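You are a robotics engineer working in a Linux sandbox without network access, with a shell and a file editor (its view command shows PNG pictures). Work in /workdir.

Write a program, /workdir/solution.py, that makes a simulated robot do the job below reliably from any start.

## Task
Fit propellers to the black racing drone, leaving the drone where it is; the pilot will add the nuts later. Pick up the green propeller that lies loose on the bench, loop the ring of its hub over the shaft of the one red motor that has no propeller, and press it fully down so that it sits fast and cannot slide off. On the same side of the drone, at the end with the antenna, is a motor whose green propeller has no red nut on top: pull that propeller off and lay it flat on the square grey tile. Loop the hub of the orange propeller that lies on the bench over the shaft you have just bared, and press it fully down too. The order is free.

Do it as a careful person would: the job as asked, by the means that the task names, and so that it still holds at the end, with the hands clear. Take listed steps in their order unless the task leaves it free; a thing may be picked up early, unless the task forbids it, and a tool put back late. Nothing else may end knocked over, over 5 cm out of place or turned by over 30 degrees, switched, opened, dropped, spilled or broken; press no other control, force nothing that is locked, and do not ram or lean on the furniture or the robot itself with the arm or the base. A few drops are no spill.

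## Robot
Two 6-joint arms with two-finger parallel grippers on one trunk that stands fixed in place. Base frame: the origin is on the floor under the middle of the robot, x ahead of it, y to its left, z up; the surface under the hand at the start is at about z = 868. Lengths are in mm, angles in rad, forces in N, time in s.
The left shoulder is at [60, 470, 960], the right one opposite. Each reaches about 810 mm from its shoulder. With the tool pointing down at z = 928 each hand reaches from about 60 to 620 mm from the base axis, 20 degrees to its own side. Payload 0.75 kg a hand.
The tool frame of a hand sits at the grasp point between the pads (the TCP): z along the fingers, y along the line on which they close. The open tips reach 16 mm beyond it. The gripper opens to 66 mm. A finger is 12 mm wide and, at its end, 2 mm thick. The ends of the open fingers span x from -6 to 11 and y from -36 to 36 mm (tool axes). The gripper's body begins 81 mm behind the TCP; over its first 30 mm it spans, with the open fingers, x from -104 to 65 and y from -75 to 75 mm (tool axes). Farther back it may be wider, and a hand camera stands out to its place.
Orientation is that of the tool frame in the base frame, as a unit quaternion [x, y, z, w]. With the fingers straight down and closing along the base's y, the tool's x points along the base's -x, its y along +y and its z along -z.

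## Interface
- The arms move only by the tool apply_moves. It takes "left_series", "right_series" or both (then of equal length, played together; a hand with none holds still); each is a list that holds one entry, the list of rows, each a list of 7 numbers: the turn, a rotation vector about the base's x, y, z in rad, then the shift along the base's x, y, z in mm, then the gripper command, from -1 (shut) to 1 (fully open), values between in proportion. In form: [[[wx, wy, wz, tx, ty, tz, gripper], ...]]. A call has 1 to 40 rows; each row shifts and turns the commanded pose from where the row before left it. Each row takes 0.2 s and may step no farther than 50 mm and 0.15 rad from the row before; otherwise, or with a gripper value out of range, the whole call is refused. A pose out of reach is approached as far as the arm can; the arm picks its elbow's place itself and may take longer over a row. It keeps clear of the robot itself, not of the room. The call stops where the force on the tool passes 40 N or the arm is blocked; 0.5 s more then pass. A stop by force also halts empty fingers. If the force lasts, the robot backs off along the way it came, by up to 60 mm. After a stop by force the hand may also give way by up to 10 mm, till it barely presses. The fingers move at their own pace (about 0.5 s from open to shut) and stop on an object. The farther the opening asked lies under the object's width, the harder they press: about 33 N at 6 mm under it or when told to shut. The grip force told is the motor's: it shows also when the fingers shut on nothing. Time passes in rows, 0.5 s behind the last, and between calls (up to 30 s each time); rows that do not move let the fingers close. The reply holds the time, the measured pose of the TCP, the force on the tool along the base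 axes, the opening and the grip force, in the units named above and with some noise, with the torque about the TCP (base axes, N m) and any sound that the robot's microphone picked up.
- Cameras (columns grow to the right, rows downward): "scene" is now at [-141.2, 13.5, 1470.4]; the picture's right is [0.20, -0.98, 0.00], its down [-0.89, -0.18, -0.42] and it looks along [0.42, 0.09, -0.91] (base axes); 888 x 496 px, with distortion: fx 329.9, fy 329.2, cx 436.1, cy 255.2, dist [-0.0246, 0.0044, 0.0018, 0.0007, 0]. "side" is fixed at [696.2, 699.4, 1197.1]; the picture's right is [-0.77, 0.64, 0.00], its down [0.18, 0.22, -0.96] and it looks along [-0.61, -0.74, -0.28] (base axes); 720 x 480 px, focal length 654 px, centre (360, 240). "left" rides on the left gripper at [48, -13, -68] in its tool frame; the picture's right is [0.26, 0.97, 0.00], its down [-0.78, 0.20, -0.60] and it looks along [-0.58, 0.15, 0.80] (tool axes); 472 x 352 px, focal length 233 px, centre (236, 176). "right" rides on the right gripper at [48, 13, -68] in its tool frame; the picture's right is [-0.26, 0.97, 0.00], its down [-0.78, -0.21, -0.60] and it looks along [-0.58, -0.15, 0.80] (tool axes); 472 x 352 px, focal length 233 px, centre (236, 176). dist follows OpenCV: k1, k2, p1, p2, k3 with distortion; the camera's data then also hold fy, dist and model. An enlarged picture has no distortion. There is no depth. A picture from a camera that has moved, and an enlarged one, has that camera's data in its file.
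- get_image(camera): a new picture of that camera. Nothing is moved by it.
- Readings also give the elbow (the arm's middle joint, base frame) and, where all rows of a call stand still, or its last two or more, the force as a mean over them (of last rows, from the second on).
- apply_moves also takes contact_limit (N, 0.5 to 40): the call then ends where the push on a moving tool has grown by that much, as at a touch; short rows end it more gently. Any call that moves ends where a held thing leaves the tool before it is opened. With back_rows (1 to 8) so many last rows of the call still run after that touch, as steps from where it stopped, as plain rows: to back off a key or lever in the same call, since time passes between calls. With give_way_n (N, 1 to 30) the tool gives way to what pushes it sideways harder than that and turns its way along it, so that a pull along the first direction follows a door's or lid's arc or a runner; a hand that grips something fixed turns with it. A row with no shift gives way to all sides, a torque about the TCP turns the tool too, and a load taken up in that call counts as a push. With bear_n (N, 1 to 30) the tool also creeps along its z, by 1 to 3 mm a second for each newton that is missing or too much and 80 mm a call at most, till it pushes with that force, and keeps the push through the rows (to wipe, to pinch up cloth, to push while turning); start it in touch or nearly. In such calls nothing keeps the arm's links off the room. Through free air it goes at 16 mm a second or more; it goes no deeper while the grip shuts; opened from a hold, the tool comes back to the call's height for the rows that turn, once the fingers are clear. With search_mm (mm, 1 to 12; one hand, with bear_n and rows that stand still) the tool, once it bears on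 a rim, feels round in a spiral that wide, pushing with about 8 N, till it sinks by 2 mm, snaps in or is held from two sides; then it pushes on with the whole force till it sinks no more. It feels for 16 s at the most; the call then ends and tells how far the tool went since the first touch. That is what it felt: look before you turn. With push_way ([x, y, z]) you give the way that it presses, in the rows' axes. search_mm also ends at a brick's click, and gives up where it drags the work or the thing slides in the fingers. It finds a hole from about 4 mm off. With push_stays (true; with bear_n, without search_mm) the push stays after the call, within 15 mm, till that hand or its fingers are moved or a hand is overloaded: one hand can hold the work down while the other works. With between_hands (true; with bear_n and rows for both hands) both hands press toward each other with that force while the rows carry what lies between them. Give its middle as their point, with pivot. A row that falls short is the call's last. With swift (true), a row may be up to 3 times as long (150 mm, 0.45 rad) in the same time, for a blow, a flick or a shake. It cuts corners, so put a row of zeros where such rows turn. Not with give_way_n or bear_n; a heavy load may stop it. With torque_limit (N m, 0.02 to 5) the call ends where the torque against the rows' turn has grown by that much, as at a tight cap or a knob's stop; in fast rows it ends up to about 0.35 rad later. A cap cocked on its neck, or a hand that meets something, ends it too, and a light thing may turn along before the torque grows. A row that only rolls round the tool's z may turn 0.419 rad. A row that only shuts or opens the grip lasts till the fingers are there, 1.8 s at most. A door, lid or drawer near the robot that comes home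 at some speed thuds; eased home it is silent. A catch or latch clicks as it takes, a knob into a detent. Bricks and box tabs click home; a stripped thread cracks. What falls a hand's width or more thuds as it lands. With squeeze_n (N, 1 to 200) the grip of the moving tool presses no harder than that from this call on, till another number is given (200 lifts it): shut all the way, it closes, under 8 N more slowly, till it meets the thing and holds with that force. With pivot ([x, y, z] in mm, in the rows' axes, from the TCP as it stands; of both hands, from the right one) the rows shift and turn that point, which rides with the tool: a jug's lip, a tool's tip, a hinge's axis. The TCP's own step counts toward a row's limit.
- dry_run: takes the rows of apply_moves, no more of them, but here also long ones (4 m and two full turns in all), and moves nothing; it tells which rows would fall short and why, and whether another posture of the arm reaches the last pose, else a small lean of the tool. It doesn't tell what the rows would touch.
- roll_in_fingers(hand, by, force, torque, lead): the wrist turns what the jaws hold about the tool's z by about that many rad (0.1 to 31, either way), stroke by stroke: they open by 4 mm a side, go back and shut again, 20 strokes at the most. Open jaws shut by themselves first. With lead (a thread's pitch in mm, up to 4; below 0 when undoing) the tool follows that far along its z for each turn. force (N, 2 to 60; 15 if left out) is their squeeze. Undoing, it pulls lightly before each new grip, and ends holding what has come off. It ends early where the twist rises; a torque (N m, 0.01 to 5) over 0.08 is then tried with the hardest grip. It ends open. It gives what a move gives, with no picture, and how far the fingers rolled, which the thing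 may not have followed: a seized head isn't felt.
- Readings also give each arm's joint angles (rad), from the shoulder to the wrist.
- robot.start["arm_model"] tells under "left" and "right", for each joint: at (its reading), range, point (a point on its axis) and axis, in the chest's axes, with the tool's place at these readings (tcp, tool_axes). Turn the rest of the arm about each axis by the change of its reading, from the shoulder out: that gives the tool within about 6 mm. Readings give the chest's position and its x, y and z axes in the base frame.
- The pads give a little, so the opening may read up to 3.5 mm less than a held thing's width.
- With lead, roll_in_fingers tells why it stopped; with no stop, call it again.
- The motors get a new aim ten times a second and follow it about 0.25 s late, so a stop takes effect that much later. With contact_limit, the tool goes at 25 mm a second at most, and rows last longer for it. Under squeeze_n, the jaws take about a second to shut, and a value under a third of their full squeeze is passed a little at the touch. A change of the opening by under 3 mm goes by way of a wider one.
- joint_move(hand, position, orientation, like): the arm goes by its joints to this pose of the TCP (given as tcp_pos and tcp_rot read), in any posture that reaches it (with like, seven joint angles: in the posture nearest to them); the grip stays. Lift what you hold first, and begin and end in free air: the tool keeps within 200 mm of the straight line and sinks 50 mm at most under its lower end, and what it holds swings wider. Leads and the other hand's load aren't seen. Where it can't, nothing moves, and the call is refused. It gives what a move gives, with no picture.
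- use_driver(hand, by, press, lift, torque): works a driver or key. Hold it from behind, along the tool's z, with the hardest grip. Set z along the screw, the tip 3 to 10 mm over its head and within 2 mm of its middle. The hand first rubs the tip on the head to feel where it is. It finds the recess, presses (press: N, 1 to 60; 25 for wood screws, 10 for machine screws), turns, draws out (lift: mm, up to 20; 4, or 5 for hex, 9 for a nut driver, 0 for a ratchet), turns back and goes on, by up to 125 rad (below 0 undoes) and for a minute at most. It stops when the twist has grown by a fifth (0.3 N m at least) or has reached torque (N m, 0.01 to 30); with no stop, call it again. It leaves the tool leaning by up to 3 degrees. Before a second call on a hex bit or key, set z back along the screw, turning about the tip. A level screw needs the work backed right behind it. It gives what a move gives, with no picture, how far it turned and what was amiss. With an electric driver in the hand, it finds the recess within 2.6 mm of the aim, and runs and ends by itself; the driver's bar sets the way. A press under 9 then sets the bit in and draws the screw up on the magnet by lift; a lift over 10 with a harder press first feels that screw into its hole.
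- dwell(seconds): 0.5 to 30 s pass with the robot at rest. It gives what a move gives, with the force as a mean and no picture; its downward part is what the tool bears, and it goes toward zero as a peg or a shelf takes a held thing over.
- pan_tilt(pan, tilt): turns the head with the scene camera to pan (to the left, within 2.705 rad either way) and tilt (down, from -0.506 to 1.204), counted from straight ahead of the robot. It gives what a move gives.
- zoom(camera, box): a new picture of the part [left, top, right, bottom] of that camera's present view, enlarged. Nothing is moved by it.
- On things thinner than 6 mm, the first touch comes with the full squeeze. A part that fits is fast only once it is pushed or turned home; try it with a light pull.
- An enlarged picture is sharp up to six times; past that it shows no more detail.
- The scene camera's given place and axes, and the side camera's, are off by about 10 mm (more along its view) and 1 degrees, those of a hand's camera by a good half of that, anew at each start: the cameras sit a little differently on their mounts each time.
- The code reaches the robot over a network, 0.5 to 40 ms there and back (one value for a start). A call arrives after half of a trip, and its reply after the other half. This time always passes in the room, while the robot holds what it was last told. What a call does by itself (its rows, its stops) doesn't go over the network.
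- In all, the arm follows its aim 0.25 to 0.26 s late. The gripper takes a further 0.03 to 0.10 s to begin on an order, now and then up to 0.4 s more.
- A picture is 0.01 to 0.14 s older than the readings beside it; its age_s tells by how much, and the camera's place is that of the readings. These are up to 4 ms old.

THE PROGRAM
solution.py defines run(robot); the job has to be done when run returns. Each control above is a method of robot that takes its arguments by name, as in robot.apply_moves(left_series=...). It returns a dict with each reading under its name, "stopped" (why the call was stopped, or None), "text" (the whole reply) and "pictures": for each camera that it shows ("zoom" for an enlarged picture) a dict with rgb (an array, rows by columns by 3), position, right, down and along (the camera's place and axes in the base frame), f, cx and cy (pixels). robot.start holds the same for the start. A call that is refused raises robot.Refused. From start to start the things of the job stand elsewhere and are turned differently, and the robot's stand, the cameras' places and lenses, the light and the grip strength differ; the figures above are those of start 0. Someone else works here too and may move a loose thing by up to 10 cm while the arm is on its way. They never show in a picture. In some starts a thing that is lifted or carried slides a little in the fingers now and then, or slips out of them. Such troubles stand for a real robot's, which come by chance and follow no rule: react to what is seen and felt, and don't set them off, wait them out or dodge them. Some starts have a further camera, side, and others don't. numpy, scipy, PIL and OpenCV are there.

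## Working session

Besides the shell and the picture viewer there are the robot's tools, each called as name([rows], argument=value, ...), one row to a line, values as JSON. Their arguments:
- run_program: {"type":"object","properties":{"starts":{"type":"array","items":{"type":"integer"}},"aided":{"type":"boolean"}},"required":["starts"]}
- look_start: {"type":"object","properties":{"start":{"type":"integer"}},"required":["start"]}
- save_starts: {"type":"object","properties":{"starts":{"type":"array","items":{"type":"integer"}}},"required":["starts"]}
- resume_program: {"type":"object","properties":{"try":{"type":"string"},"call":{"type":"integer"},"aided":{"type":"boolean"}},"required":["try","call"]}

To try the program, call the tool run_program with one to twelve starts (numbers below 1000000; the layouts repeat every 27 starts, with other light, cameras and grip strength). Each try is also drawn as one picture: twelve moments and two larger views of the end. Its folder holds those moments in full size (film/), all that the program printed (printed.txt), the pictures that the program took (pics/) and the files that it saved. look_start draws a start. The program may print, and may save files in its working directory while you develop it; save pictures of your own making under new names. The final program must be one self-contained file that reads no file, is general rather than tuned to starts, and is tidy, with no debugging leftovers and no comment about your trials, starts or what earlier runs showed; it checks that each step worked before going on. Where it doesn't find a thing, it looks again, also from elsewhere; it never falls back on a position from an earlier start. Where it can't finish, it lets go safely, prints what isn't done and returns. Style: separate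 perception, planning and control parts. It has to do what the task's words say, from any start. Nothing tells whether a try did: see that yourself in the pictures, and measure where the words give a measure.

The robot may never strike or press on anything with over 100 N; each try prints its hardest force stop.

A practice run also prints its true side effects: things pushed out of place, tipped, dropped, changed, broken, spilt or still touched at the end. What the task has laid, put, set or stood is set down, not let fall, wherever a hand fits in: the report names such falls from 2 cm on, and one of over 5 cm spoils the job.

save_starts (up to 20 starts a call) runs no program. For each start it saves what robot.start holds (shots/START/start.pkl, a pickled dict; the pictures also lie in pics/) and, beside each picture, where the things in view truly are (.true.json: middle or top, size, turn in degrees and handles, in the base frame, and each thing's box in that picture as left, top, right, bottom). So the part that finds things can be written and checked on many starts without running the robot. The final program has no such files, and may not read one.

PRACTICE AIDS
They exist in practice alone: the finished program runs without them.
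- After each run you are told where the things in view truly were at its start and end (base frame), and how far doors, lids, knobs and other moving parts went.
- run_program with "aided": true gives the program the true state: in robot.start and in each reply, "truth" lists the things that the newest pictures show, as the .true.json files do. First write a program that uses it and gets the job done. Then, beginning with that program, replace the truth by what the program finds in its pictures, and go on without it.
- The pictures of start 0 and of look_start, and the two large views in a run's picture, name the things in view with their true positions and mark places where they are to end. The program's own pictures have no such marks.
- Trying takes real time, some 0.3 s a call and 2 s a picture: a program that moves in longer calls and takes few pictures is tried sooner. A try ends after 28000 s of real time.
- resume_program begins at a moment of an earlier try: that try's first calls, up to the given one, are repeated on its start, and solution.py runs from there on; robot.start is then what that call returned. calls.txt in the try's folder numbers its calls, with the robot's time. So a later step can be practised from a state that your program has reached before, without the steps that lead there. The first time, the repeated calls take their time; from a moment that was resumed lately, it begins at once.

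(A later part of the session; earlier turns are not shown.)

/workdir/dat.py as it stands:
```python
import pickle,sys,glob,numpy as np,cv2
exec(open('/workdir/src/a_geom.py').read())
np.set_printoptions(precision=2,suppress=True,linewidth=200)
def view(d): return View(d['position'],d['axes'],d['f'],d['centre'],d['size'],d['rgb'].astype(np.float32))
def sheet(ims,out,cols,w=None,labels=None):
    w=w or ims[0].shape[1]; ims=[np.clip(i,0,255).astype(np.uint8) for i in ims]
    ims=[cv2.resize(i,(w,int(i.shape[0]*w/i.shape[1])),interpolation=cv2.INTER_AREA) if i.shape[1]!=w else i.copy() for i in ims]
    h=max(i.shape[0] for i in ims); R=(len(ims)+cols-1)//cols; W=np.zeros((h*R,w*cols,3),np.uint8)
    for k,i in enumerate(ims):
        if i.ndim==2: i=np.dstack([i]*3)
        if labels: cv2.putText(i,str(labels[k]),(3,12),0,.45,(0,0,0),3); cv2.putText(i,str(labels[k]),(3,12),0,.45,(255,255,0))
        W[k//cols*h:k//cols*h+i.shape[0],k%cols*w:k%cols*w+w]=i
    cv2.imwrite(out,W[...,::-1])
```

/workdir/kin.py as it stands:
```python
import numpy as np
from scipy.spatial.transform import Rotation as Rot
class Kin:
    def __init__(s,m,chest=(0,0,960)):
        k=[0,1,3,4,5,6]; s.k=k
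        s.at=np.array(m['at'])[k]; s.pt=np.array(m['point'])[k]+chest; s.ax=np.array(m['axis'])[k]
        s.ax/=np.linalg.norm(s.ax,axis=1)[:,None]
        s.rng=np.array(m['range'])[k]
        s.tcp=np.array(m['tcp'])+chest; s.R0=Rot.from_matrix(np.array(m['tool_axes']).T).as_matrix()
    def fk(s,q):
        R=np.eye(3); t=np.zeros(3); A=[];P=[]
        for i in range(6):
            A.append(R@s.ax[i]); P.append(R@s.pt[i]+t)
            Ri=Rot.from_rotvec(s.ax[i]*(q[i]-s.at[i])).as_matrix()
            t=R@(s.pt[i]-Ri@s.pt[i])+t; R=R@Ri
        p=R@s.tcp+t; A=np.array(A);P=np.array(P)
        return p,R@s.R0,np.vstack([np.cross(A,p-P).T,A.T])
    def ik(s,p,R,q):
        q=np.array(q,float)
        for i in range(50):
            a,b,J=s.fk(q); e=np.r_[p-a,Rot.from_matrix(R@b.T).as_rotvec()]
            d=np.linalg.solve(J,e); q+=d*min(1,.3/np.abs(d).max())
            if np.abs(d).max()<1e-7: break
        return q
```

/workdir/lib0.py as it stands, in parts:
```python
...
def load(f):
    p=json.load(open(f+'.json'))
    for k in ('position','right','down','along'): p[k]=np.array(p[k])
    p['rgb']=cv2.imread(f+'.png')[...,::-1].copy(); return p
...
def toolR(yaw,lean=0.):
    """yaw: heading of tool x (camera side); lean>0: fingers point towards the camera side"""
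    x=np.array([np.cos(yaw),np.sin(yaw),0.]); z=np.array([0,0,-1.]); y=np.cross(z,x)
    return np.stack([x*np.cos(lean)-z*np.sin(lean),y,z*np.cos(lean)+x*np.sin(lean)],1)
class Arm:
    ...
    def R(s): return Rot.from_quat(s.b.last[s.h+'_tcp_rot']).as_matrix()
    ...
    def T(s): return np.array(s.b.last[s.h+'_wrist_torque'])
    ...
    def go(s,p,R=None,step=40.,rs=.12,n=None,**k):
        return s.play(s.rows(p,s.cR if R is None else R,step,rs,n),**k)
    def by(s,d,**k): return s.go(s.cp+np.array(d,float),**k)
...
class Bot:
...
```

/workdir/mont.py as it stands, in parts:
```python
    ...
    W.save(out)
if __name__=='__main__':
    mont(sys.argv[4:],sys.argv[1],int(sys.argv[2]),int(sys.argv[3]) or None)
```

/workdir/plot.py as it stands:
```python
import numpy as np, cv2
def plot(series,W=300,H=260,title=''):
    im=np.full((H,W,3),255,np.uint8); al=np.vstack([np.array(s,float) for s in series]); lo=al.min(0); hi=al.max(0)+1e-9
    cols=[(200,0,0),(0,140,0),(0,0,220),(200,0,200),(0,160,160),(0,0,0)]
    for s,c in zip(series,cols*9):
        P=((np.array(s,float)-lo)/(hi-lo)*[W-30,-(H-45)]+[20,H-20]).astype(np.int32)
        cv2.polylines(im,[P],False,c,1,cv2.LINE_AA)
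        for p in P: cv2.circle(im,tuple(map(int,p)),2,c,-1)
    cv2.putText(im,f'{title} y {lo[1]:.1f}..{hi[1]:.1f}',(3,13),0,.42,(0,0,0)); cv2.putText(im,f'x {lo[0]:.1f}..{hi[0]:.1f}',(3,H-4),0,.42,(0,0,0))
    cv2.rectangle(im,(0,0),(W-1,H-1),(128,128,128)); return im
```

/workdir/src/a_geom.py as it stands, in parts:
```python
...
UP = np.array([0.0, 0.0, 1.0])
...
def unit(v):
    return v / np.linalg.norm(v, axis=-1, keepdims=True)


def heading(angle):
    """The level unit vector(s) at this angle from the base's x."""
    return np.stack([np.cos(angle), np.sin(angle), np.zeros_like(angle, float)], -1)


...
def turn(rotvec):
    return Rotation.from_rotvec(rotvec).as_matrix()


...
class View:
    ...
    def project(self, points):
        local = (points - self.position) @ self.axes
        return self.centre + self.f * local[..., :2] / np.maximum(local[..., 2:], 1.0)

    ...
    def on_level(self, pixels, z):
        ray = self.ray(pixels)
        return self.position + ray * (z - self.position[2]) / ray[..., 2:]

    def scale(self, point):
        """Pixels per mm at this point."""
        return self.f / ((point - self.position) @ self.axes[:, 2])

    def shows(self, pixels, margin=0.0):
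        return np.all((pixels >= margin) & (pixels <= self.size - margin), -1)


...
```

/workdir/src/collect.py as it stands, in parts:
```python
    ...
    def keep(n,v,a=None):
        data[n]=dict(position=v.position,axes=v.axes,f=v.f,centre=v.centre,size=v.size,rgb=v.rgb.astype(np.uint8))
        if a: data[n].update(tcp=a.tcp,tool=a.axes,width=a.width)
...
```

View /workdir/v/a.png

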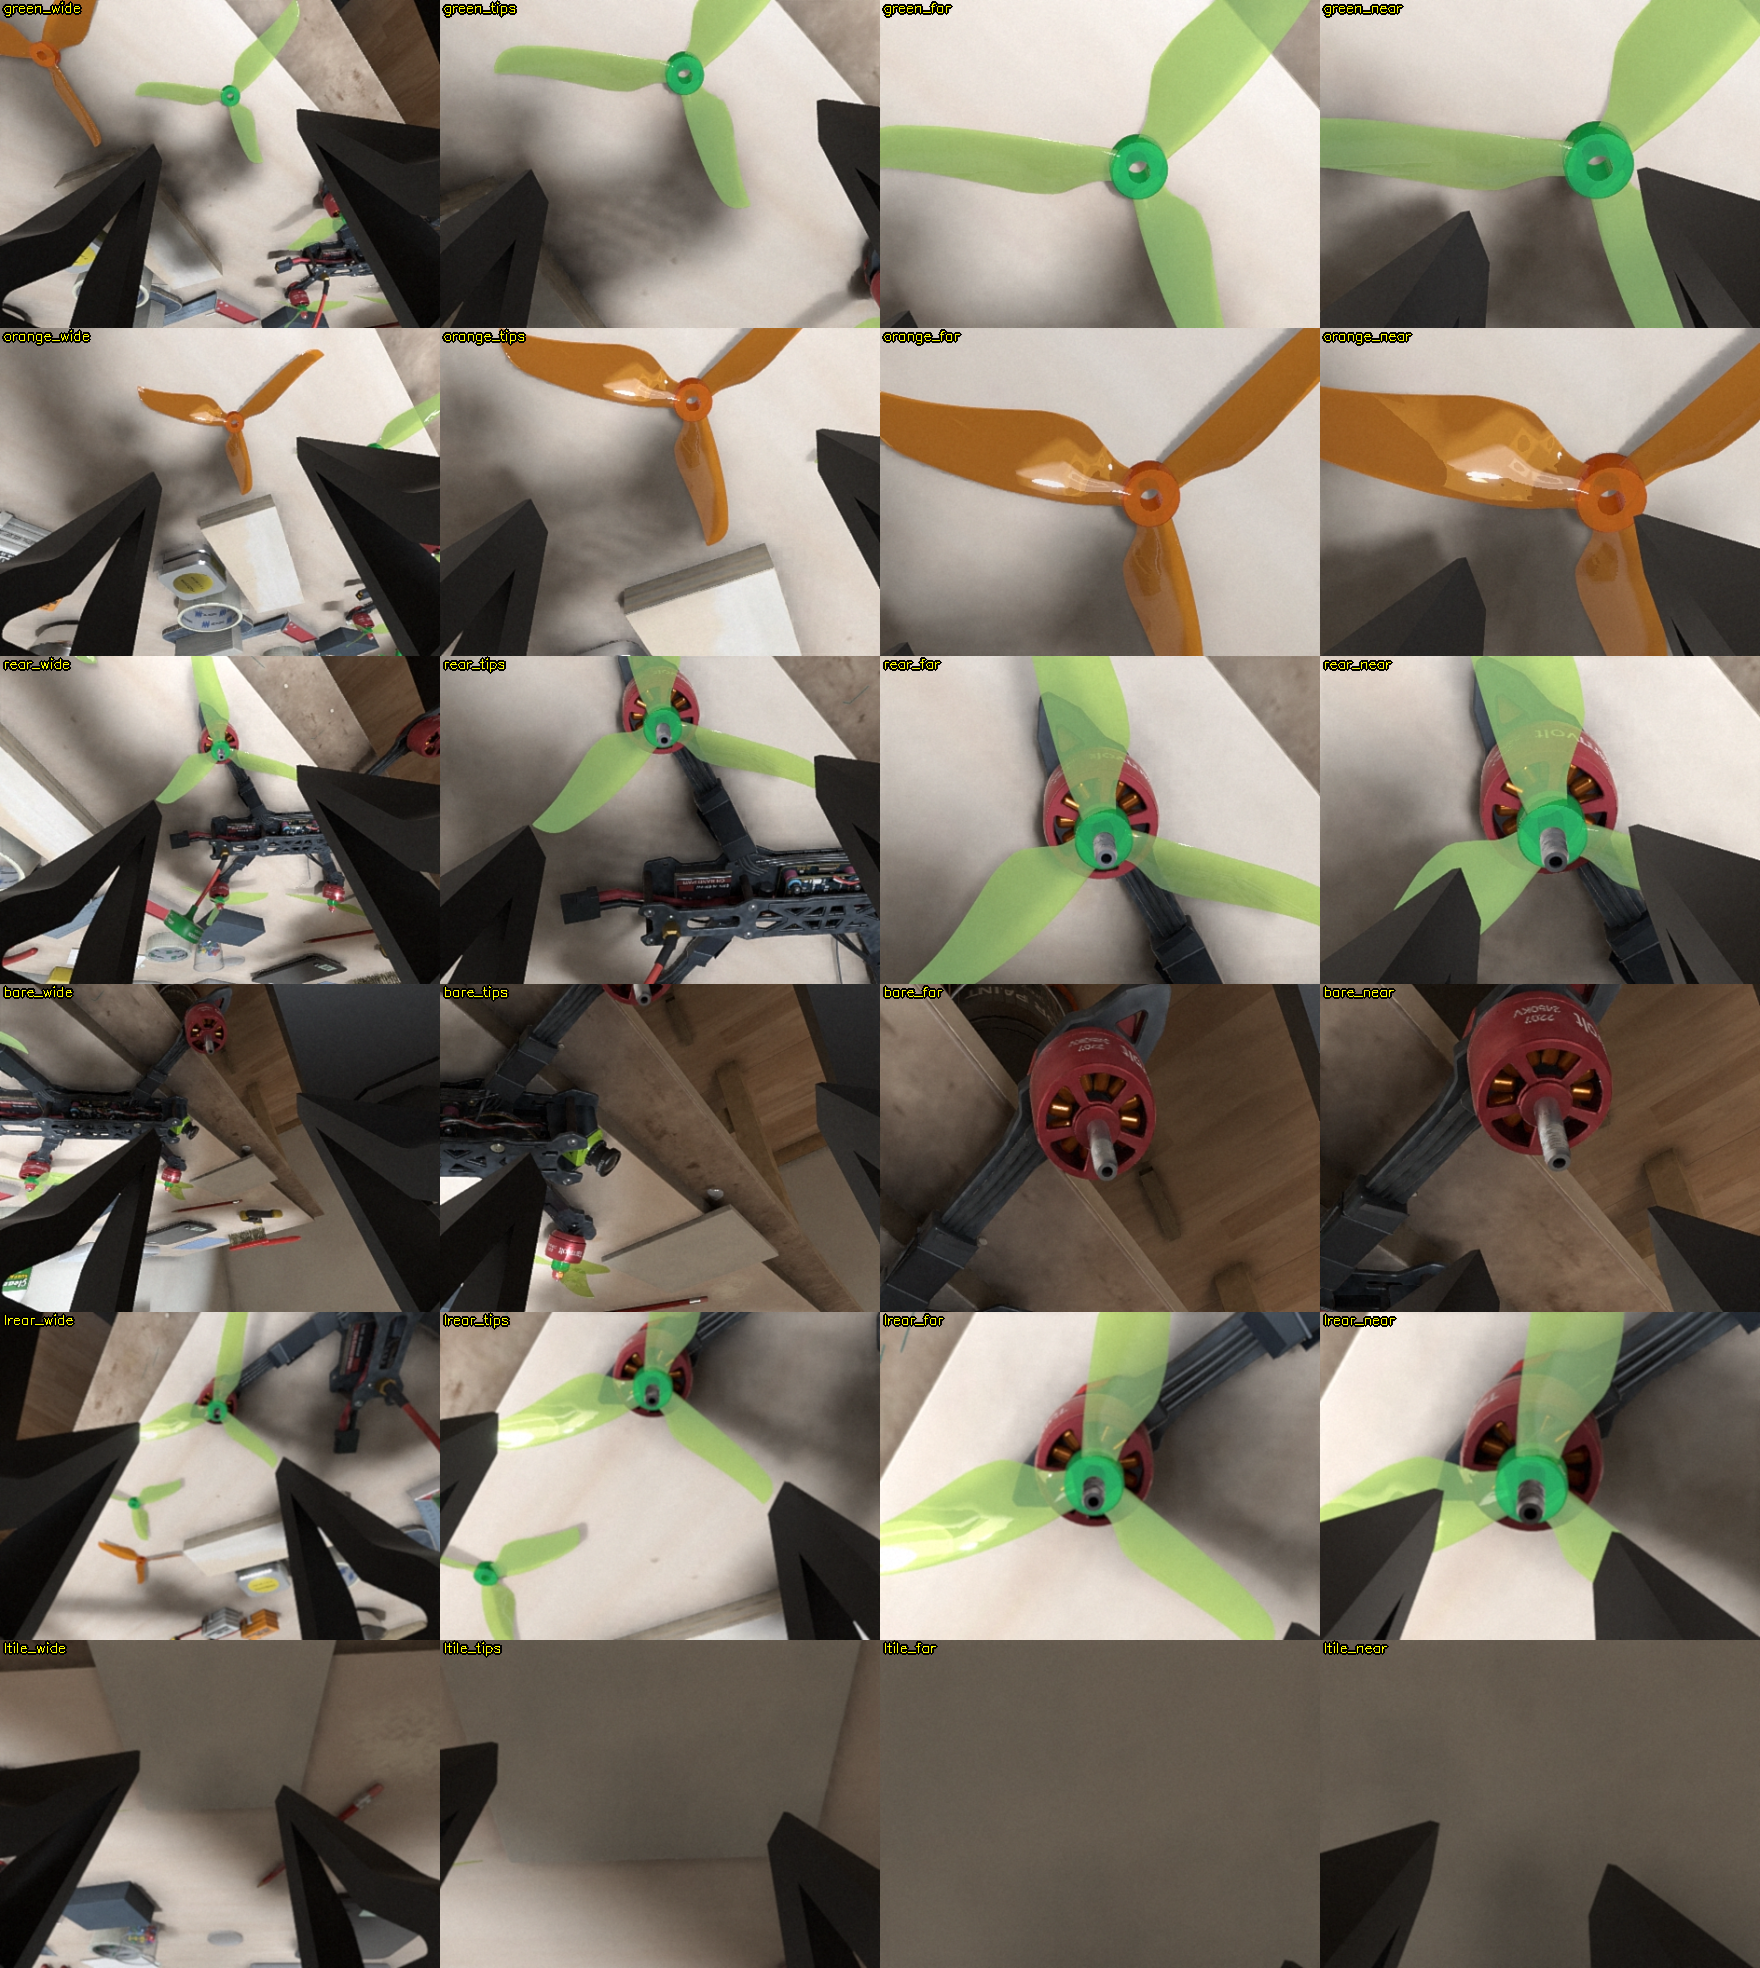

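```bash
cd /workdir; cat > an3.py <<'E'
from lib0 import *
from kin import *
from plot import plot
import pickle
rows=[]
for f,sel in (('runs/005_start0/log.pkl',lambda e:e['t'][0] in '012'),('runs/006_start1/log.pkl',lambda e:e['t'][0]=='a'),('runs/006_start1/log.pkl',lambda e:e['t'][0]=='b')):
    m,log=pickle.load(open(f,'rb')); K=Kin(m['right']); log=[e for e in log if sel(e)]
    U=[];W=[];TW=[]
    for e in log:
        q=e['q'][K.k]; p,R,J=K.fk(q); c=K.ik(e['cp'],e['cR'],q); U.append((c-q)*1e3); W.append(np.r_[e['F'],e['T']])
        wc=-199.7*R[:,2]; Jw=J[:3]+np.cross(J[3:].T,wc).T
        TW.append(Jw.T@e['F']/1000+J[3:].T@e['T'])
    U=np.array(U);W=np.array(W);TW=np.array(TW)
    A=np.c_[U,np.ones(len(U))]; X=np.linalg.lstsq(A,TW,rcond=None)[0]; print(np.round(X.T*[1e3,1e3,1e3,1e3,1e3,1e3,1]),'res',(A@X-TW).std(0))
    A=np.c_[TW,np.ones(len(U))]; X=np.linalg.lstsq(A,U,rcond=None)[0]; print(X.T,'res',(A@X-U).std(0))
    rows.append(np.hstack([plot([np.c_[U[:,j],TW[:,j]]],title=str(j)) for j in range(6)]))
cv2.imwrite('v/a.png',np.vstack(rows))
E
python3 an3.py
```

```text
[[ -46.    1.   21.  -29.   23.  -44.    1.]
 [ -18. -148.  -33.  -59.  -47.   40.   -1.]
 [  33.    1. -247.  253.  -30.  -59.    4.]
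 [  -2.    1.    2.  -23.    2.   -0.   -0.]
 [ -25.   -5.   19.  -57.  -47.   26.   -2.]
 [  -4.    0.    2.  -12.    3.   -4.   -0.]] res [0.22 0.28 0.39 0.02 0.11 0.02]
[[ -4.33   0.    -0.89  14.29  -3.37 -34.13  11.13]
 [ -0.18  -6.61   0.39  16.59   0.79 -20.3    5.8 ]
 [  0.12  -0.16  -3.52 -13.68   2.61  16.07  -3.9 ]
 [  0.36  -0.12   0.05 -14.61   0.27  -0.29 -19.35]
 [ -0.35   0.5    0.07  13.88 -10.47  -3.84  -9.75]
 [ -4.53   0.01  -0.7   16.13  -2.15 -37.09  14.66]] res [1.77 1.92 1.77 0.58 1.58 1.83]
[[ -91.   -3.    5.  -16.   -4.   18.    0.]
 [   6. -141.    4.  -38.   52.   -1.   -0.]
 [ -23.   -6. -236.   20. -182.   27.   -2.]
 [  -2.   -0.    5.  -20.    2.   -1.   -0.]
 [  -3.   -1.    3.   -2.   -6.   -5.   -0.]
 [  -3.   -0.    0.   -2.   -0.   -4.    0.]] res [0.25 0.36 0.62 0.06 0.24 0.03]
[[ -2.1    0.02  -0.2   -0.11  -0.47  -4.54   9.07]
 [  0.13  -6.67  -0.91   3.13   2.34 -11.62  -0.8 ]
 [ -0.27   0.22  -1.92   3.37  -2.92  -0.83   0.88]
 [ -1.16  -0.08  -0.15 -18.17  -1.1   -1.4  -19.47]
 [  0.62  -0.13  -1.94  -3.78  -4.99  -4.22 -14.16]
 [  1.38  -0.07   0.31   3.44   0.18 -30.16  14.59]] res [1.34 2.45 2.57 1.69 3.01 2.35]
[[ -95.    3.   14.  -20.    6.    3.    5.]
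 [  17. -159.   -4.   -0.   83.  -15.    8.]
 [ -78.   -1. -169.   -9. -216.   26.  -18.]
 [  11.    0.   -3.  -11.   -2.   -4.   -1.]
 [  18.   -5.   17.    1.   23.  -15.    2.]
 [   0.    0.    0.   -7.   -1.   -4.   -0.]] res [0.29 0.42 0.74 0.09 0.23 0.04]
[[  -1.4    -0.1    -0.31    2.16   -0.3    -4.43   34.93]
 [   0.32   -6.12   -1.66    3.05    0.9     0.02   86.15]
 [  -0.53    0.14   -0.81   -4.26   -1.21    7.21 -196.36]
 [  -1.74   -0.01   -0.06   -2.3     0.67  -21.99  -30.68]
 [   0.65    0.08   -3.01    0.98   -6.52   -5.75   62.85]
 [   0.25    0.02   -0.29    4.6    -3.06  -15.58   25.79]] res [1.26 2.87 3.91 2.36 3.53 2.98]
```

View /workdir/v/a.png

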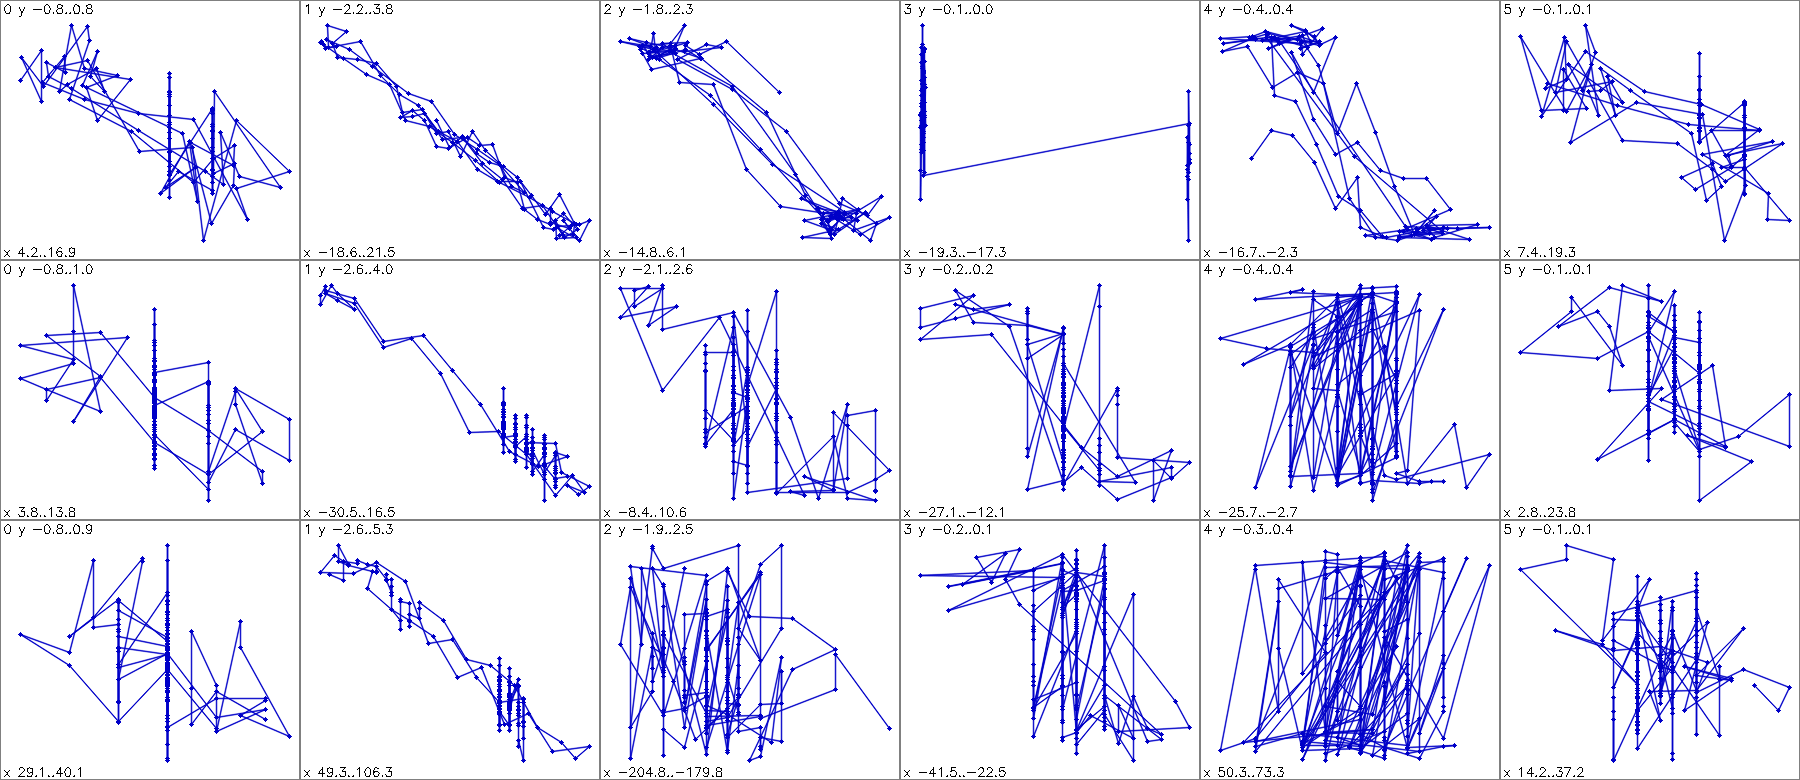

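```bash
cd /workdir; cat > solution.py <<'E'
import sys; sys.path.insert(0,'/workdir')
from lib0 import *
from kin import *
import pickle
def run(robot):
    b=Bot(robot); R=b.Rt; L=b.L; log=[]; K=Kin(robot.start['arm_model']['right'])
    def rec(t):
        log.append(dict(t=t,time=b.last['time_s'],cp=R.cp.copy(),cR=R.cR.copy(),pos=R.pos,quat=b.last['right_tcp_rot'],q=R.q,F=R.F,T=R.T,elbow=b.last['right_elbow']))
    L.go([300,350,1100])
    R.go([300,-100,1030],toolR(np.radians(240),-.2))
    for n,d in (('x',[1,0,0]),('y',[0,1,0]),('z',[0,0,-1])):
        d=np.array(d,float); R.by(d*20,step=5)
        for i in range(50): R.by(d*.15); rec(n)
    R.by([0,0,-10],step=3)
    for i in range(30): R.by([0,0,-.15],n=4); rec('z4')
    R.go(R.cp,Rot.from_rotvec([0,0,.05]).as_matrix()@R.cR)
    for i in range(40): R.go(R.cp,Rot.from_rotvec([0,0,.001]).as_matrix()@R.cR); rec('r')
    for i in range(20): R.by([0,0,.01*(-1)**i]); rec('0')
    pickle.dump((robot.start['arm_model'],log),open('log.pkl','wb'))
E
cat > an4.py <<'E'
from lib0 import *
from kin import *
from plot import plot
import pickle,sys
m,log=pickle.load(open(sys.argv[1]+'/log.pkl','rb')); K=Kin(m['right']); r=[[],[],[]]
for n in ('x','y','z','z4','r','0'):
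    E=[e for e in log if e['t']==n]; i=np.arange(len(E))
    P=np.array([e['pos']-E[0]['pos'] for e in E]); Q=np.array([(e['q']-E[0]['q'])[K.k]*1e3 for e in E]); F=np.array([e['F'] for e in E])
    for k,A in enumerate((P,Q,F)): r[k].append(plot([np.c_[i,A[:,j]] for j in range(A.shape[1])],title=n))
cv2.imwrite('v/a.png',np.vstack([np.hstack(x) for x in r]))
E
```

```text
(no output)
```

run_program(starts=[2], aided=true)

```text
start 2: the program ran to its end; ended at 201 s after 247 calls; force stops 0; side effects: none; picture: runs/008_start2/film.png
truly, at the start (base frame, mm): front left motor middle [283.0, 89.0, 889.0], turned to -0.0 degrees (shut 0.0, open 360.0); rear left propeller middle [410.0, -25.0, 901.0], turned -90.0 degrees; fireproof tile middle [399.0, 375.0, 871.0], turned -90.0 degrees; rear left motor middle [398.0, -30.0, 889.0], turned to -0.0 degrees (shut 0.0, open 360.0); racing drone middle [421.0, 99.0, 887.0], turned -135.0 degrees; front right propeller nut middle [457.0, 244.0, 905.0], turned -85.0 degrees; front right propeller middle [450.0, 255.0, 899.0], turned -85.0 degrees; front right motor middle [445.0, 239.0, 890.0], turned to -0.0 degrees (shut 0.0, open 360.0); drone antenna middle [504.0, 40.0, 940.0], turned -135.0 degrees; front left propeller middle [405.0, -172.0, 873.0], turned -30.0 degrees; rear right propeller nut middle [548.0, 112.0, 908.0], turned -90.0 degrees; drone battery socket middle [496.0, 11.0, 889.0], turned to -0.0 degrees (shut 0.0, open 25.0); rear right propeller middle [547.0, 97.0, 901.0], turned -90.0 degrees; rear right motor middle [548.0, 112.0, 889.0], turned to -0.0 degrees (shut 0.0, open 360.0); tape wad middle [585.0, 151.0, 871.0], turned -90.0 degrees; anticlockwise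 spare propeller middle [439.0, -285.0, 873.0], turned -90.0 degrees
truly, at the end (base frame, mm): front left motor middle [283.0, 89.0, 889.0], turned to -0.0 degrees (shut 0.0, open 360.0); rear left propeller middle [410.0, -25.0, 901.0], turned -90.0 degrees; fireproof tile middle [399.0, 375.0, 871.0], turned -90.0 degrees; rear left motor middle [398.0, -30.0, 889.0], turned to -0.0 degrees (shut 0.0, open 360.0); front left propeller middle [405.0, -172.0, 873.0], turned -30.0 degrees; drone battery socket middle [496.0, 11.0, 889.0], turned to -0.0 degrees (shut 0.0, open 25.0); drone antenna middle [504.0, 40.0, 940.0], turned -135.0 degrees; racing drone middle [421.0, 99.0, 887.0], turned -135.0 degrees; plywood strip middle [552.0, -134.0, 877.0], turned -117.0 degrees; front right propeller nut middle [457.0, 244.0, 905.0], turned -85.0 degrees; anticlockwise spare propeller middle [439.0, -285.0, 873.0], turned -90.0 degrees; front right propeller middle [450.0, 255.0, 899.0], turned -85.0 degrees; front right motor middle [445.0, 239.0, 890.0], turned to -0.0 degrees (shut 0.0, open 360.0); rear right propeller nut middle [548.0, 112.0, 908.0], turned -90.0 degrees; rear right propeller middle [547.0, 97.0, 901.0], turned -90.0 degrees; rear right motor middle [548.0, 112.0, 889.0], turned to -0.0 degrees (shut 0.0, open 360.0)
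truly, parts that move: front left motor turns from 0 (shut) to 360 (open) degrees: -0 at the start, -0 to -0 on the way, -0 at the end; rear left motor turns from 0 (shut) to 360 (open) degrees: -0 at the start, -0 to -0 on the way, -0 at the end; front right motor turns from 0 (shut) to 360 (open) degrees: -0 at the start, -0 to -0 on the way, -0 at the end; drone battery socket turns from 0 (shut) to 25 (open) degrees: -0 at the start, -0 to -0 on the way, -0 at the end; rear right motor turns from 0 (shut) to 360 (open) degrees: -0 at the start, -0 to -0 on the way, -0 at the end
```

```bash
cd /workdir; python3 an4.py $(ls -d runs/*_start2 | tail -1)
```

```text
(no output)
```

View /workdir/v/a.png

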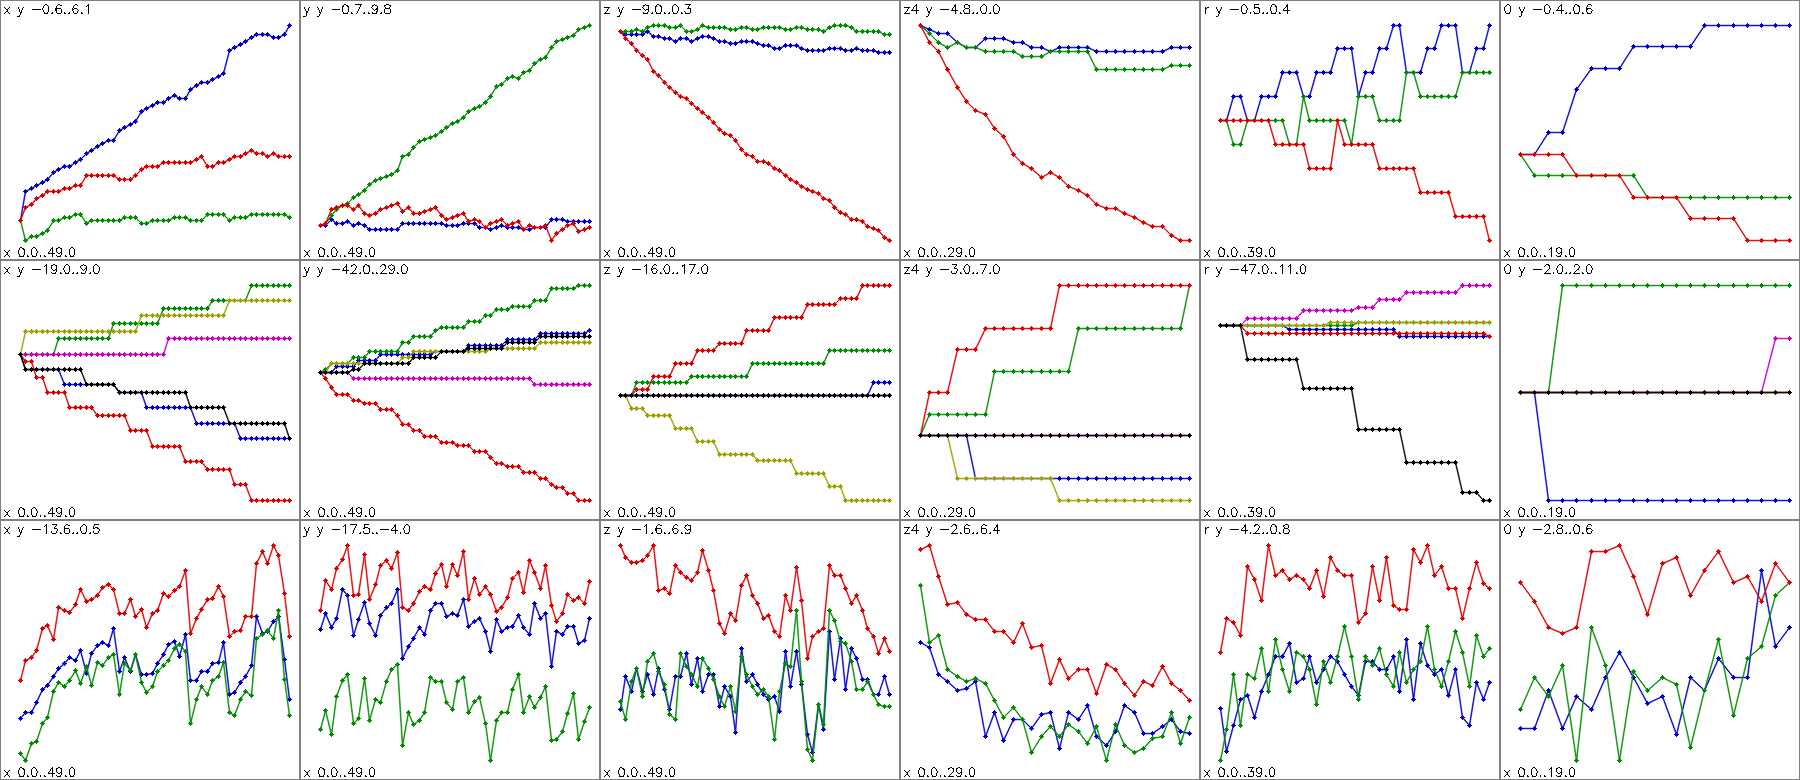

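```bash
cd /workdir; python3 -c "
from dat import *
d=pickle.load(open('runs/007_start1/data.pkl','rb'))
a=cv2.imread('runs/003_start0/pics/023_zoom.png')[...,::-1][130:450,200:440]
b=cv2.imread('runs/003_start0/pics/024_zoom.png')[...,::-1][130:450,200:440]
c=cv2.imread('runs/004_start0/pics/023_zoom.png')[...,::-1][20:340,60:300]
ims=[cv2.resize((255*(i/255.)**.7).astype(np.uint8),None,fx=2.5,fy=2.5,interpolation=cv2.INTER_CUBIC) for i in (a,b,c)]
for im in ims:
  for y in range(0,800,50): cv2.putText(im,str(y),(0,y+4),0,.35,(255,255,0))
  for x in range(0,600,50): cv2.line(im,(x,0),(x,8),(255,255,0))
sheet(ims,'v/a.png',3)"
```

```text
(no output)
```

View /workdir/v/a.png

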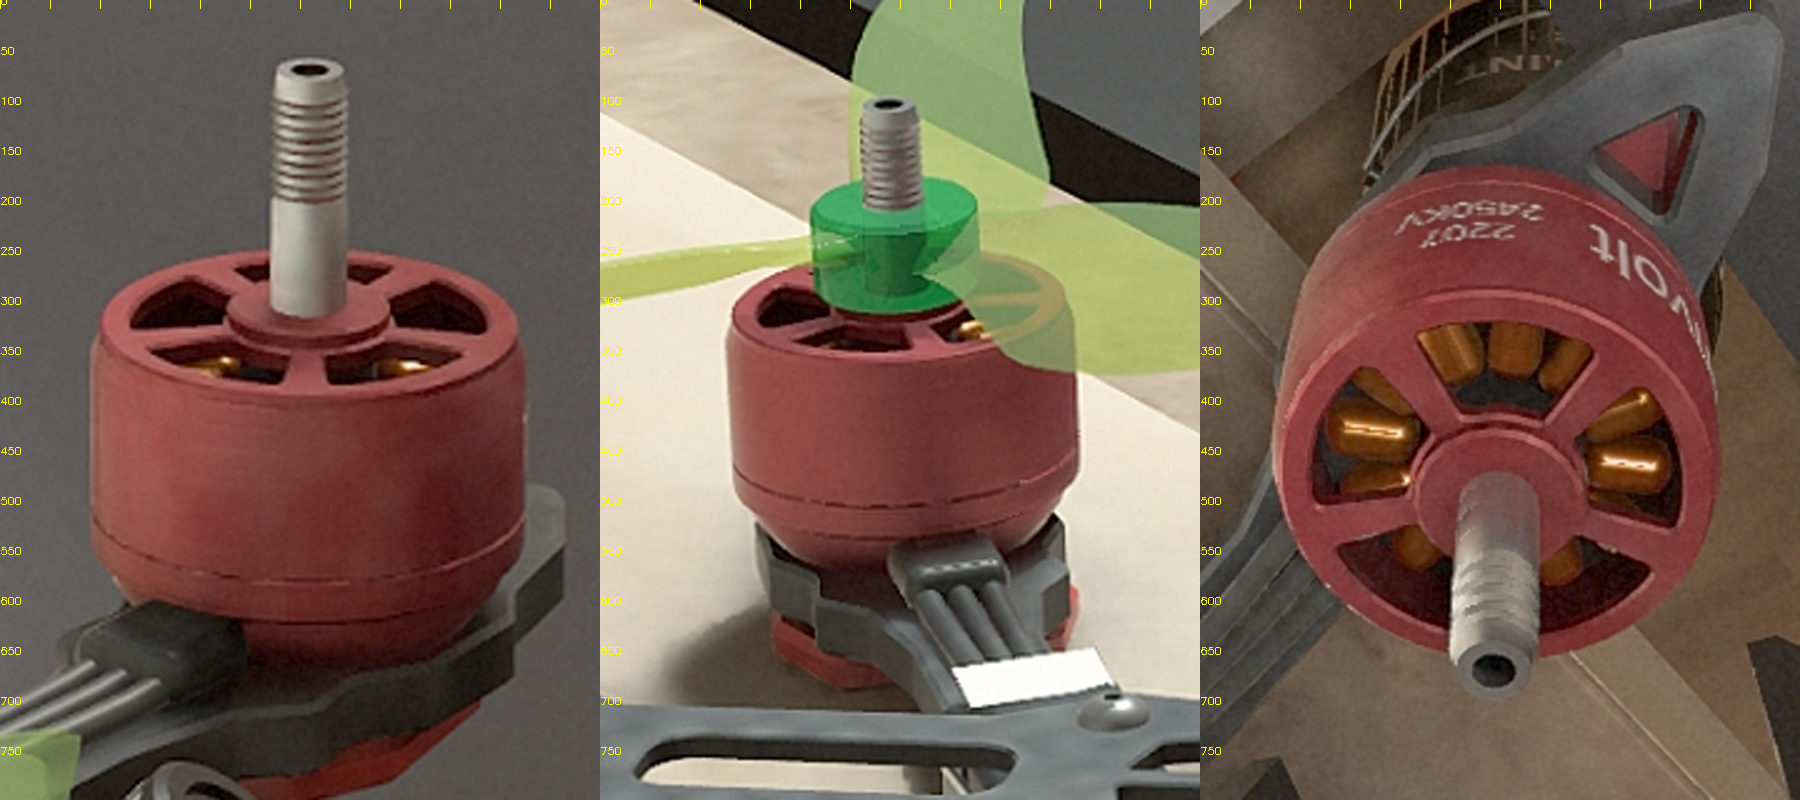

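```bash
cd /workdir; cat > src/fit0.py <<'E'
# ======================================================================
# Perception: fitting outlines
# ======================================================================

def sample(image, pixels):
    """The image's values at these pixel positions, interpolated."""
    flat = (np.asarray(pixels, np.float32) - 0.5).reshape(-1, 2)
    padded = np.resize(flat, (-(-len(flat) // 1024), 1024, 2))
    values = cv2.remap(image, padded, None, cv2.INTER_LINEAR, borderMode=cv2.BORDER_REPLICATE)
    return values.reshape(-1, *image.shape[2:])[:len(flat)].reshape(*pixels.shape[:-1], *image.shape[2:])


def chroma(rgb):
    return (rgb + 6.0) / (rgb.sum(-1, keepdims=True) + 18.0)


def revolve(*profile):
    """Points on circles about z, one for each (radius, height)."""
    ring = heading(np.linspace(0, 2 * np.pi, 72, endpoint=False))
    return np.vstack([radius * ring + height * UP for radius, height in profile])


def any_edge(inside, outside):
    return np.linalg.norm(inside - outside, axis=-1) / ((inside + outside).mean(-1) + 60.0)


def dark_inside(inside, outside):
    return np.maximum((outside - inside).mean(-1), 0) / ((inside + outside).mean(-1) + 30.0) * 1.7


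def coloured_inside(colour):
    def cue(inside, outside):
        inner, outer = (np.linalg.norm(chroma(side) - colour, axis=-1) for side in (inside, outside))
        return 3.0 * np.maximum(outer - inner, 0)
    return cue


@dataclass
class Part:
    """A convex piece of a thing, and how its outline shows in a picture."""
    points: np.ndarray
    cue: callable
    weight: float = 1.0
    keep: callable = None


@dataclass
class Pose:
    place: np.ndarray
    axes: np.ndarray
    quality: float = 0.0

    def at(self, local):
        return self.place + np.asarray(local, float) @ self.axes.T

    @property
    def axis(self):
        return self.axes[:, 2]


def outline(view, part, pose, hidden=(), spacing=3.0):
    """Points of the part that lie on its outline in this view, their pixels and outward normals."""
    pixels = view.project(pose.at(part.points))
    hull = cv2.convexHull(pixels.astype(np.float32), returnPoints=False)[:, 0]
    hull = np.r_[hull, hull[0]]
    sides = np.diff(pixels[hull], axis=0)
    along = np.r_[0, np.cumsum(np.linalg.norm(sides, axis=1) + 1e-9)]
    stops = np.linspace(0, along[-1], int(np.clip(along[-1] / spacing, 16, 240)), endpoint=False)
    side = np.searchsorted(along, stops, "right") - 1
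    share = ((stops - along[side]) / np.diff(along)[side])[:, None]
    local = part.points[hull[side]] * (1 - share) + part.points[hull[side + 1]] * share
    normals = unit(sides[side, ::-1] * [1, -1])
    pixels = view.project(pose.at(local))
    good = view.shows(pixels, 3.0)
    if part.keep:
        good &= part.keep(local)
    for polygon in hidden:
        good &= [cv2.pointPolygonTest(polygon, tuple(p), True) < -3 for p in pixels.tolist()]
    return local[good], pixels[good], normals[good]


def silhouette(view, points):
    return cv2.convexHull(view.project(points).astype(np.float32))


def edge_strength(image, cue, pixels, normals, gap):
    return cue(sample(image, pixels - gap * normals), sample(image, pixels + gap * normals))


def search_pose(view, parts, pose, reach, depth, hidden=()):
    """The place within `reach` across the view and `depth` along it where the outlines match best."""
    step = max(1.5, reach * view.scale(pose.place) / 14)
    image = cv2.GaussianBlur(view.rgb, (0, 0), 0.55 * step)
    ticks = np.arange(-14, 15) * step
    ticks = ticks[abs(ticks) <= reach * view.scale(pose.place) + 1e-6]
    shifts = np.stack(np.meshgrid(ticks, ticks), -1).reshape(-1, 1, 2)
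    sight = unit(pose.place - view.position)
    best = (-1.0, pose.place)
    for farther in np.linspace(-depth, depth, 7 if depth > 5 else 3):
        trial = Pose(pose.place + farther * sight, pose.axes)
        score, total = np.zeros(len(shifts)), 1e-6
        for part in parts:
            _, pixels, normals = outline(view, part, trial, hidden, 2 * step)
            if len(pixels):
                score += part.weight * np.tanh(edge_strength(image, part.cue, pixels + shifts, normals, step) / 0.25).sum(1)
                total += part.weight * len(pixels)
        k = np.argmax(score)
        place = trial.place + view.axes[:, :2] @ shifts[k, 0] / view.scale(trial.place)
        best = max(best, (score[k] / total, place), key=lambda entry: entry[0])
    return Pose(best[1], pose.axes, best[0])


def find_edges(image, cue, pixels, normals, reach):
    """How far along each normal the edge lies, and how much to trust it."""
    offsets = np.arange(-reach - 1, reach + 1.01, 0.5)
    points = pixels[:, None] + offsets[:, None] * normals[:, None]
    strength = edge_strength(image, cue, points, normals[:, None], 1.25)
    peak = np.argmax((strength * np.exp(-0.5 * (offsets / (1.3 * reach)) ** 2))[:, 2:-2], 1) + 2
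    change = edge_strength(image, lambda a, b: ((a - b) ** 2).sum(-1), points, normals[:, None], 0.75)
    found = offsets[peak]
    for _ in range(3):
        mass = change * np.exp(-0.5 * ((offsets - found[:, None]) / 1.2) ** 2) + 1e-9
        found = (mass * offsets).sum(1) / mass.sum(1)
    return found, np.tanh(strength[np.arange(len(peak)), peak] / 0.15)


def refine_pose(views, parts, pose, tilt=0.0, hidden=None, reaches=(6, 4, 3, 2.5, 2.5, 2.5), log=None):
    """Moves the pose until its outlines lie on the edges; `tilt` is how unsure its axis is."""
    images = [cv2.GaussianBlur(view.rgb, (0, 0), 0.8) for view in views]
    place, axes, tilted = pose.place.copy(), pose.axes, np.zeros(2)
    for reach in reaches:
        rows, misses, trust, weights = [], [], [], []
        if log is not None: log.clear()
        for view, image in zip(views, images):
            for part in parts:
                local, pixels, normals = outline(view, part, Pose(place, axes), hidden(view) if hidden else ())
                if not len(local):
                    continue
                miss, sure = find_edges(image, part.cue, pixels, normals, reach)
                arms = local @ axes.T
                motions = [*np.eye(3), *(np.cross(axis, arms) * 0.01 for axis in np.eye(3)[:2])]
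                rows.append(np.column_stack([((view.project(place + arms + 0.1 * m) - pixels) * normals).sum(1) * 10
                                             for m in motions]))
                misses.append(miss), trust.append(sure), weights.append(np.full(len(miss), part.weight))
                if log is not None: log.append((view, part, local, pixels, normals, miss, sure))
        if not rows:
            return Pose(place, axes, 0.0)
        rows, misses, trust, weights = (np.concatenate(a) for a in (rows, misses, trust, weights))
        stiffness = np.diag([0.02] * 3 + [8.0 * (0.01 / max(tilt, 1e-5)) ** 2] * 2)
        step = np.zeros(5)
        for _ in range(8):
            w = weights * trust / (1 + ((misses - rows @ step) / (0.25 * reach)) ** 2) ** 2
            step = np.linalg.solve(rows.T @ (rows * w[:, None]) + stiffness,
                                   rows.T @ (w * misses) - stiffness @ np.r_[0, 0, 0, tilted])
        place, axes, tilted = place + step[:3], turn(np.r_[step[3:], 0] * 0.01) @ axes, tilted + step[3:]
    return Pose(place, axes, float(np.average(trust * (abs(misses - rows @ step) < 1.0), weights=weights)))
E
cat > t1.py <<'E'
from dat import *
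exec(open('src/fit0.py').read())
def draw(v,log,mag=2):
    im=cv2.resize(np.clip(v.rgb,0,255).astype(np.uint8),None,fx=mag,fy=mag,interpolation=cv2.INTER_CUBIC)
    for vw,part,local,px,n,miss,sure in log:
        if vw is not v: continue
        for p,nn,m,s in zip(px,n,miss,sure):
            c=(0,0,255) if abs(m)<1 and s>.3 else (255,255,0) if s>.3 else (255,255,255)
            cv2.circle(im,tuple(np.round((p*mag-.5)*16).astype(int)),14,c,-1,cv2.LINE_AA,4)
    return im
def report(v,pose,log):
    print('   ',pose.place,'tilt',np.degrees(pose.axis[:2]),'q %.2f'%pose.quality,' | '.join('%.2f(%d%%)'%(np.median(m[(s>.3)])/v.scale(pose.place),100*np.mean((abs(m)<1)&(s>.3))) for _,_,_,_,_,m,s in log))
def hubparts(col,R=6.8,H=7,r=2.55): return [Part(revolve((R,0),(R,H)),coloured_inside(col)),Part(revolve((R,H)),any_edge,.5),Part(revolve((r,H)),any_edge,.7)]
def motorparts(col): return [Part(revolve((13.4,0),(14,-1.5),(14,-14.5)),coloured_inside(col)),Part(revolve((11.6,0)),dark_inside,.7),Part(revolve((13.4,0)),any_edge,.3),Part(revolve((2.5,1.1),(2.5,15.4),(2.05,17.4)),any_edge,1),Part(revolve((1.15,17.4)),dark_inside,2)]
if __name__=='__main__':
    d=pickle.load(open('runs/007_start1/data.pkl','rb')); ims=[]
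    C={'green':chroma(np.array([25,175,90.])),'orange':chroma(np.array([200,92,25.])),'red':chroma(np.array([130,40,50.]))}
    for n,px,z,parts in (('green_far',(278,180),878,hubparts(C['green'])),('green_near',(299,168),878,hubparts(C['green'])),('orange_far',(291,176),878,hubparts(C['orange'])),('orange_near',(313,172),878,hubparts(C['orange'])),('rear_near',(249,185),907,hubparts(C['green'])),('bare_far',(232,137),905,motorparts(C['red'])),('bare_near',(238,117),905,motorparts(C['red'])),('lrear_near',(226,186),907,hubparts(C['green']))):
        v=view(d[n]); p=Pose(v.on_level(np.array(px,float),z),np.eye(3)); print(n,p.place)
        p=search_pose(v,parts,p,3,15); print('   ',p.place,p.quality); log=[]
        q=refine_pose([v],parts,p,0,log=log); report(v,q,log)
        q=refine_pose([v],parts,q,.1,log=log); report(v,q,log)
        im=draw(v,log,3); c=(v.project(q.place)*3).astype(int); h=330 if 'bare' in n else 200; im=np.pad(im,((h,h),(h,h),(0,0)))[c[1]:c[1]+2*h,c[0]:c[0]+2*h]; ims.append(cv2.resize(im,(450,450),interpolation=cv2.INTER_AREA))
    sheet(ims,'v/a.png',4)
E
time python3 t1.py
```

```text
green_far [ 346.6  -129.15  878.  ]
    [ 348.84 -126.05  863.04] 0.7011464720582895
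    [ 349.84 -124.66  857.91] tilt [-0.  0.] q 0.80 -0.02(81%) | 0.04(84%) | 0.06(95%)
    [ 350.01 -124.69  857.88] tilt [-1.69  0.35] q 0.81 -0.02(84%) | 0.02(82%) | 0.03(95%)
green_near [ 343.75 -129.71  878.  ]
    [ 346.8  -125.37  863.71] 0.5342437406710844
    [ 348.45 -122.7   857.71] tilt [-0.  0.] q 0.76 -0.01(84%) | 0.04(83%) | 0.06(64%)
    [ 348.56 -122.87  858.  ] tilt [-2.16  0.23] q 0.81 -0.00(94%) | 0.02(90%) | 0.03(60%)
orange_far [ 400.12 -232.18  878.  ]
    [ 403.04 -228.63  863.52] 0.6021944313388552
    [ 404.03 -226.66  857.35] tilt [-0.  0.] q 0.67 -0.01(73%) | 0.02(93%) | 0.08(66%)
    [ 404.12 -226.74  857.47] tilt [-1.16  0.26] q 0.69 -0.01(78%) | 0.01(95%) | 0.05(62%)
orange_near [ 398.06 -232.    878.  ]
    [ 401.93 -227.15  864.26] 0.49288824392693487
    [ 403.19 -224.86  858.85] tilt [-0.  0.] q 0.59 -0.03(70%) | 0.01(76%) | 0.08(53%)
    [ 403.39 -224.94  858.82] tilt [-1.96  0.9 ] q 0.64 -0.02(83%) | 0.01(82%) | 0.10(46%)
rear_near [345.72  21.1  907.  ]
    [349.8   25.49 892.82] 0.583948044509656
    [352.48  28.26 886.18] tilt [-0.  0.] q 0.60 0.01(71%) | 0.12(50%) | 0.06(59%)
    [352.25  27.68 887.25] tilt [-3.23  0.71] q 0.69 -0.00(78%) | 0.02(75%) | -0.09(46%)
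bare_far [231.21 135.16 905.  ]
    [234.44 143.52 894.38] 0.4017976354512801
    [237.04 146.41 888.54] tilt [-0. -0.] q 0.45 -0.01(60%) | -0.07(46%) | 0.11(51%) | 0.15(16%) | 0.10(25%)
    [236.79 146.49 888.6 ] tilt [-3.41  1.64] q 0.75 0.02(83%) | -0.08(64%) | 0.09(74%) | -0.01(77%) | -0.00(100%)
bare_near [228.61 133.36 905.  ]
    [231.91 142.56 894.06] 0.36571555233859127
    [231.85 142.24 894.03] tilt [-0.  0.] q 0.22 -0.03(19%) | -0.02(28%) | 0.08(20%) | -0.19(21%) | 0.03(43%)
    [234.17 146.85 888.41] tilt [-3.87 -0.58] q 0.58 0.01(85%) | -0.16(33%) | -0.00(43%) | -0.07(58%) | 0.07(37%)
lrear_near [346.6  19.5 907. ]
    [349.64  15.85 892.25] 0.7283960736972321
    [349.57  15.85 892.19] tilt [-0.  0.] q 0.70 -0.01(80%) | 0.05(78%) | -0.07(48%)
    [349.59  15.76 892.24] tilt [-0.23  0.93] q 0.71 0.02(84%) | 0.02(79%) | -0.10(48%)
real	0m2.917s
user	0m2.774s
sys	0m0.256s
```

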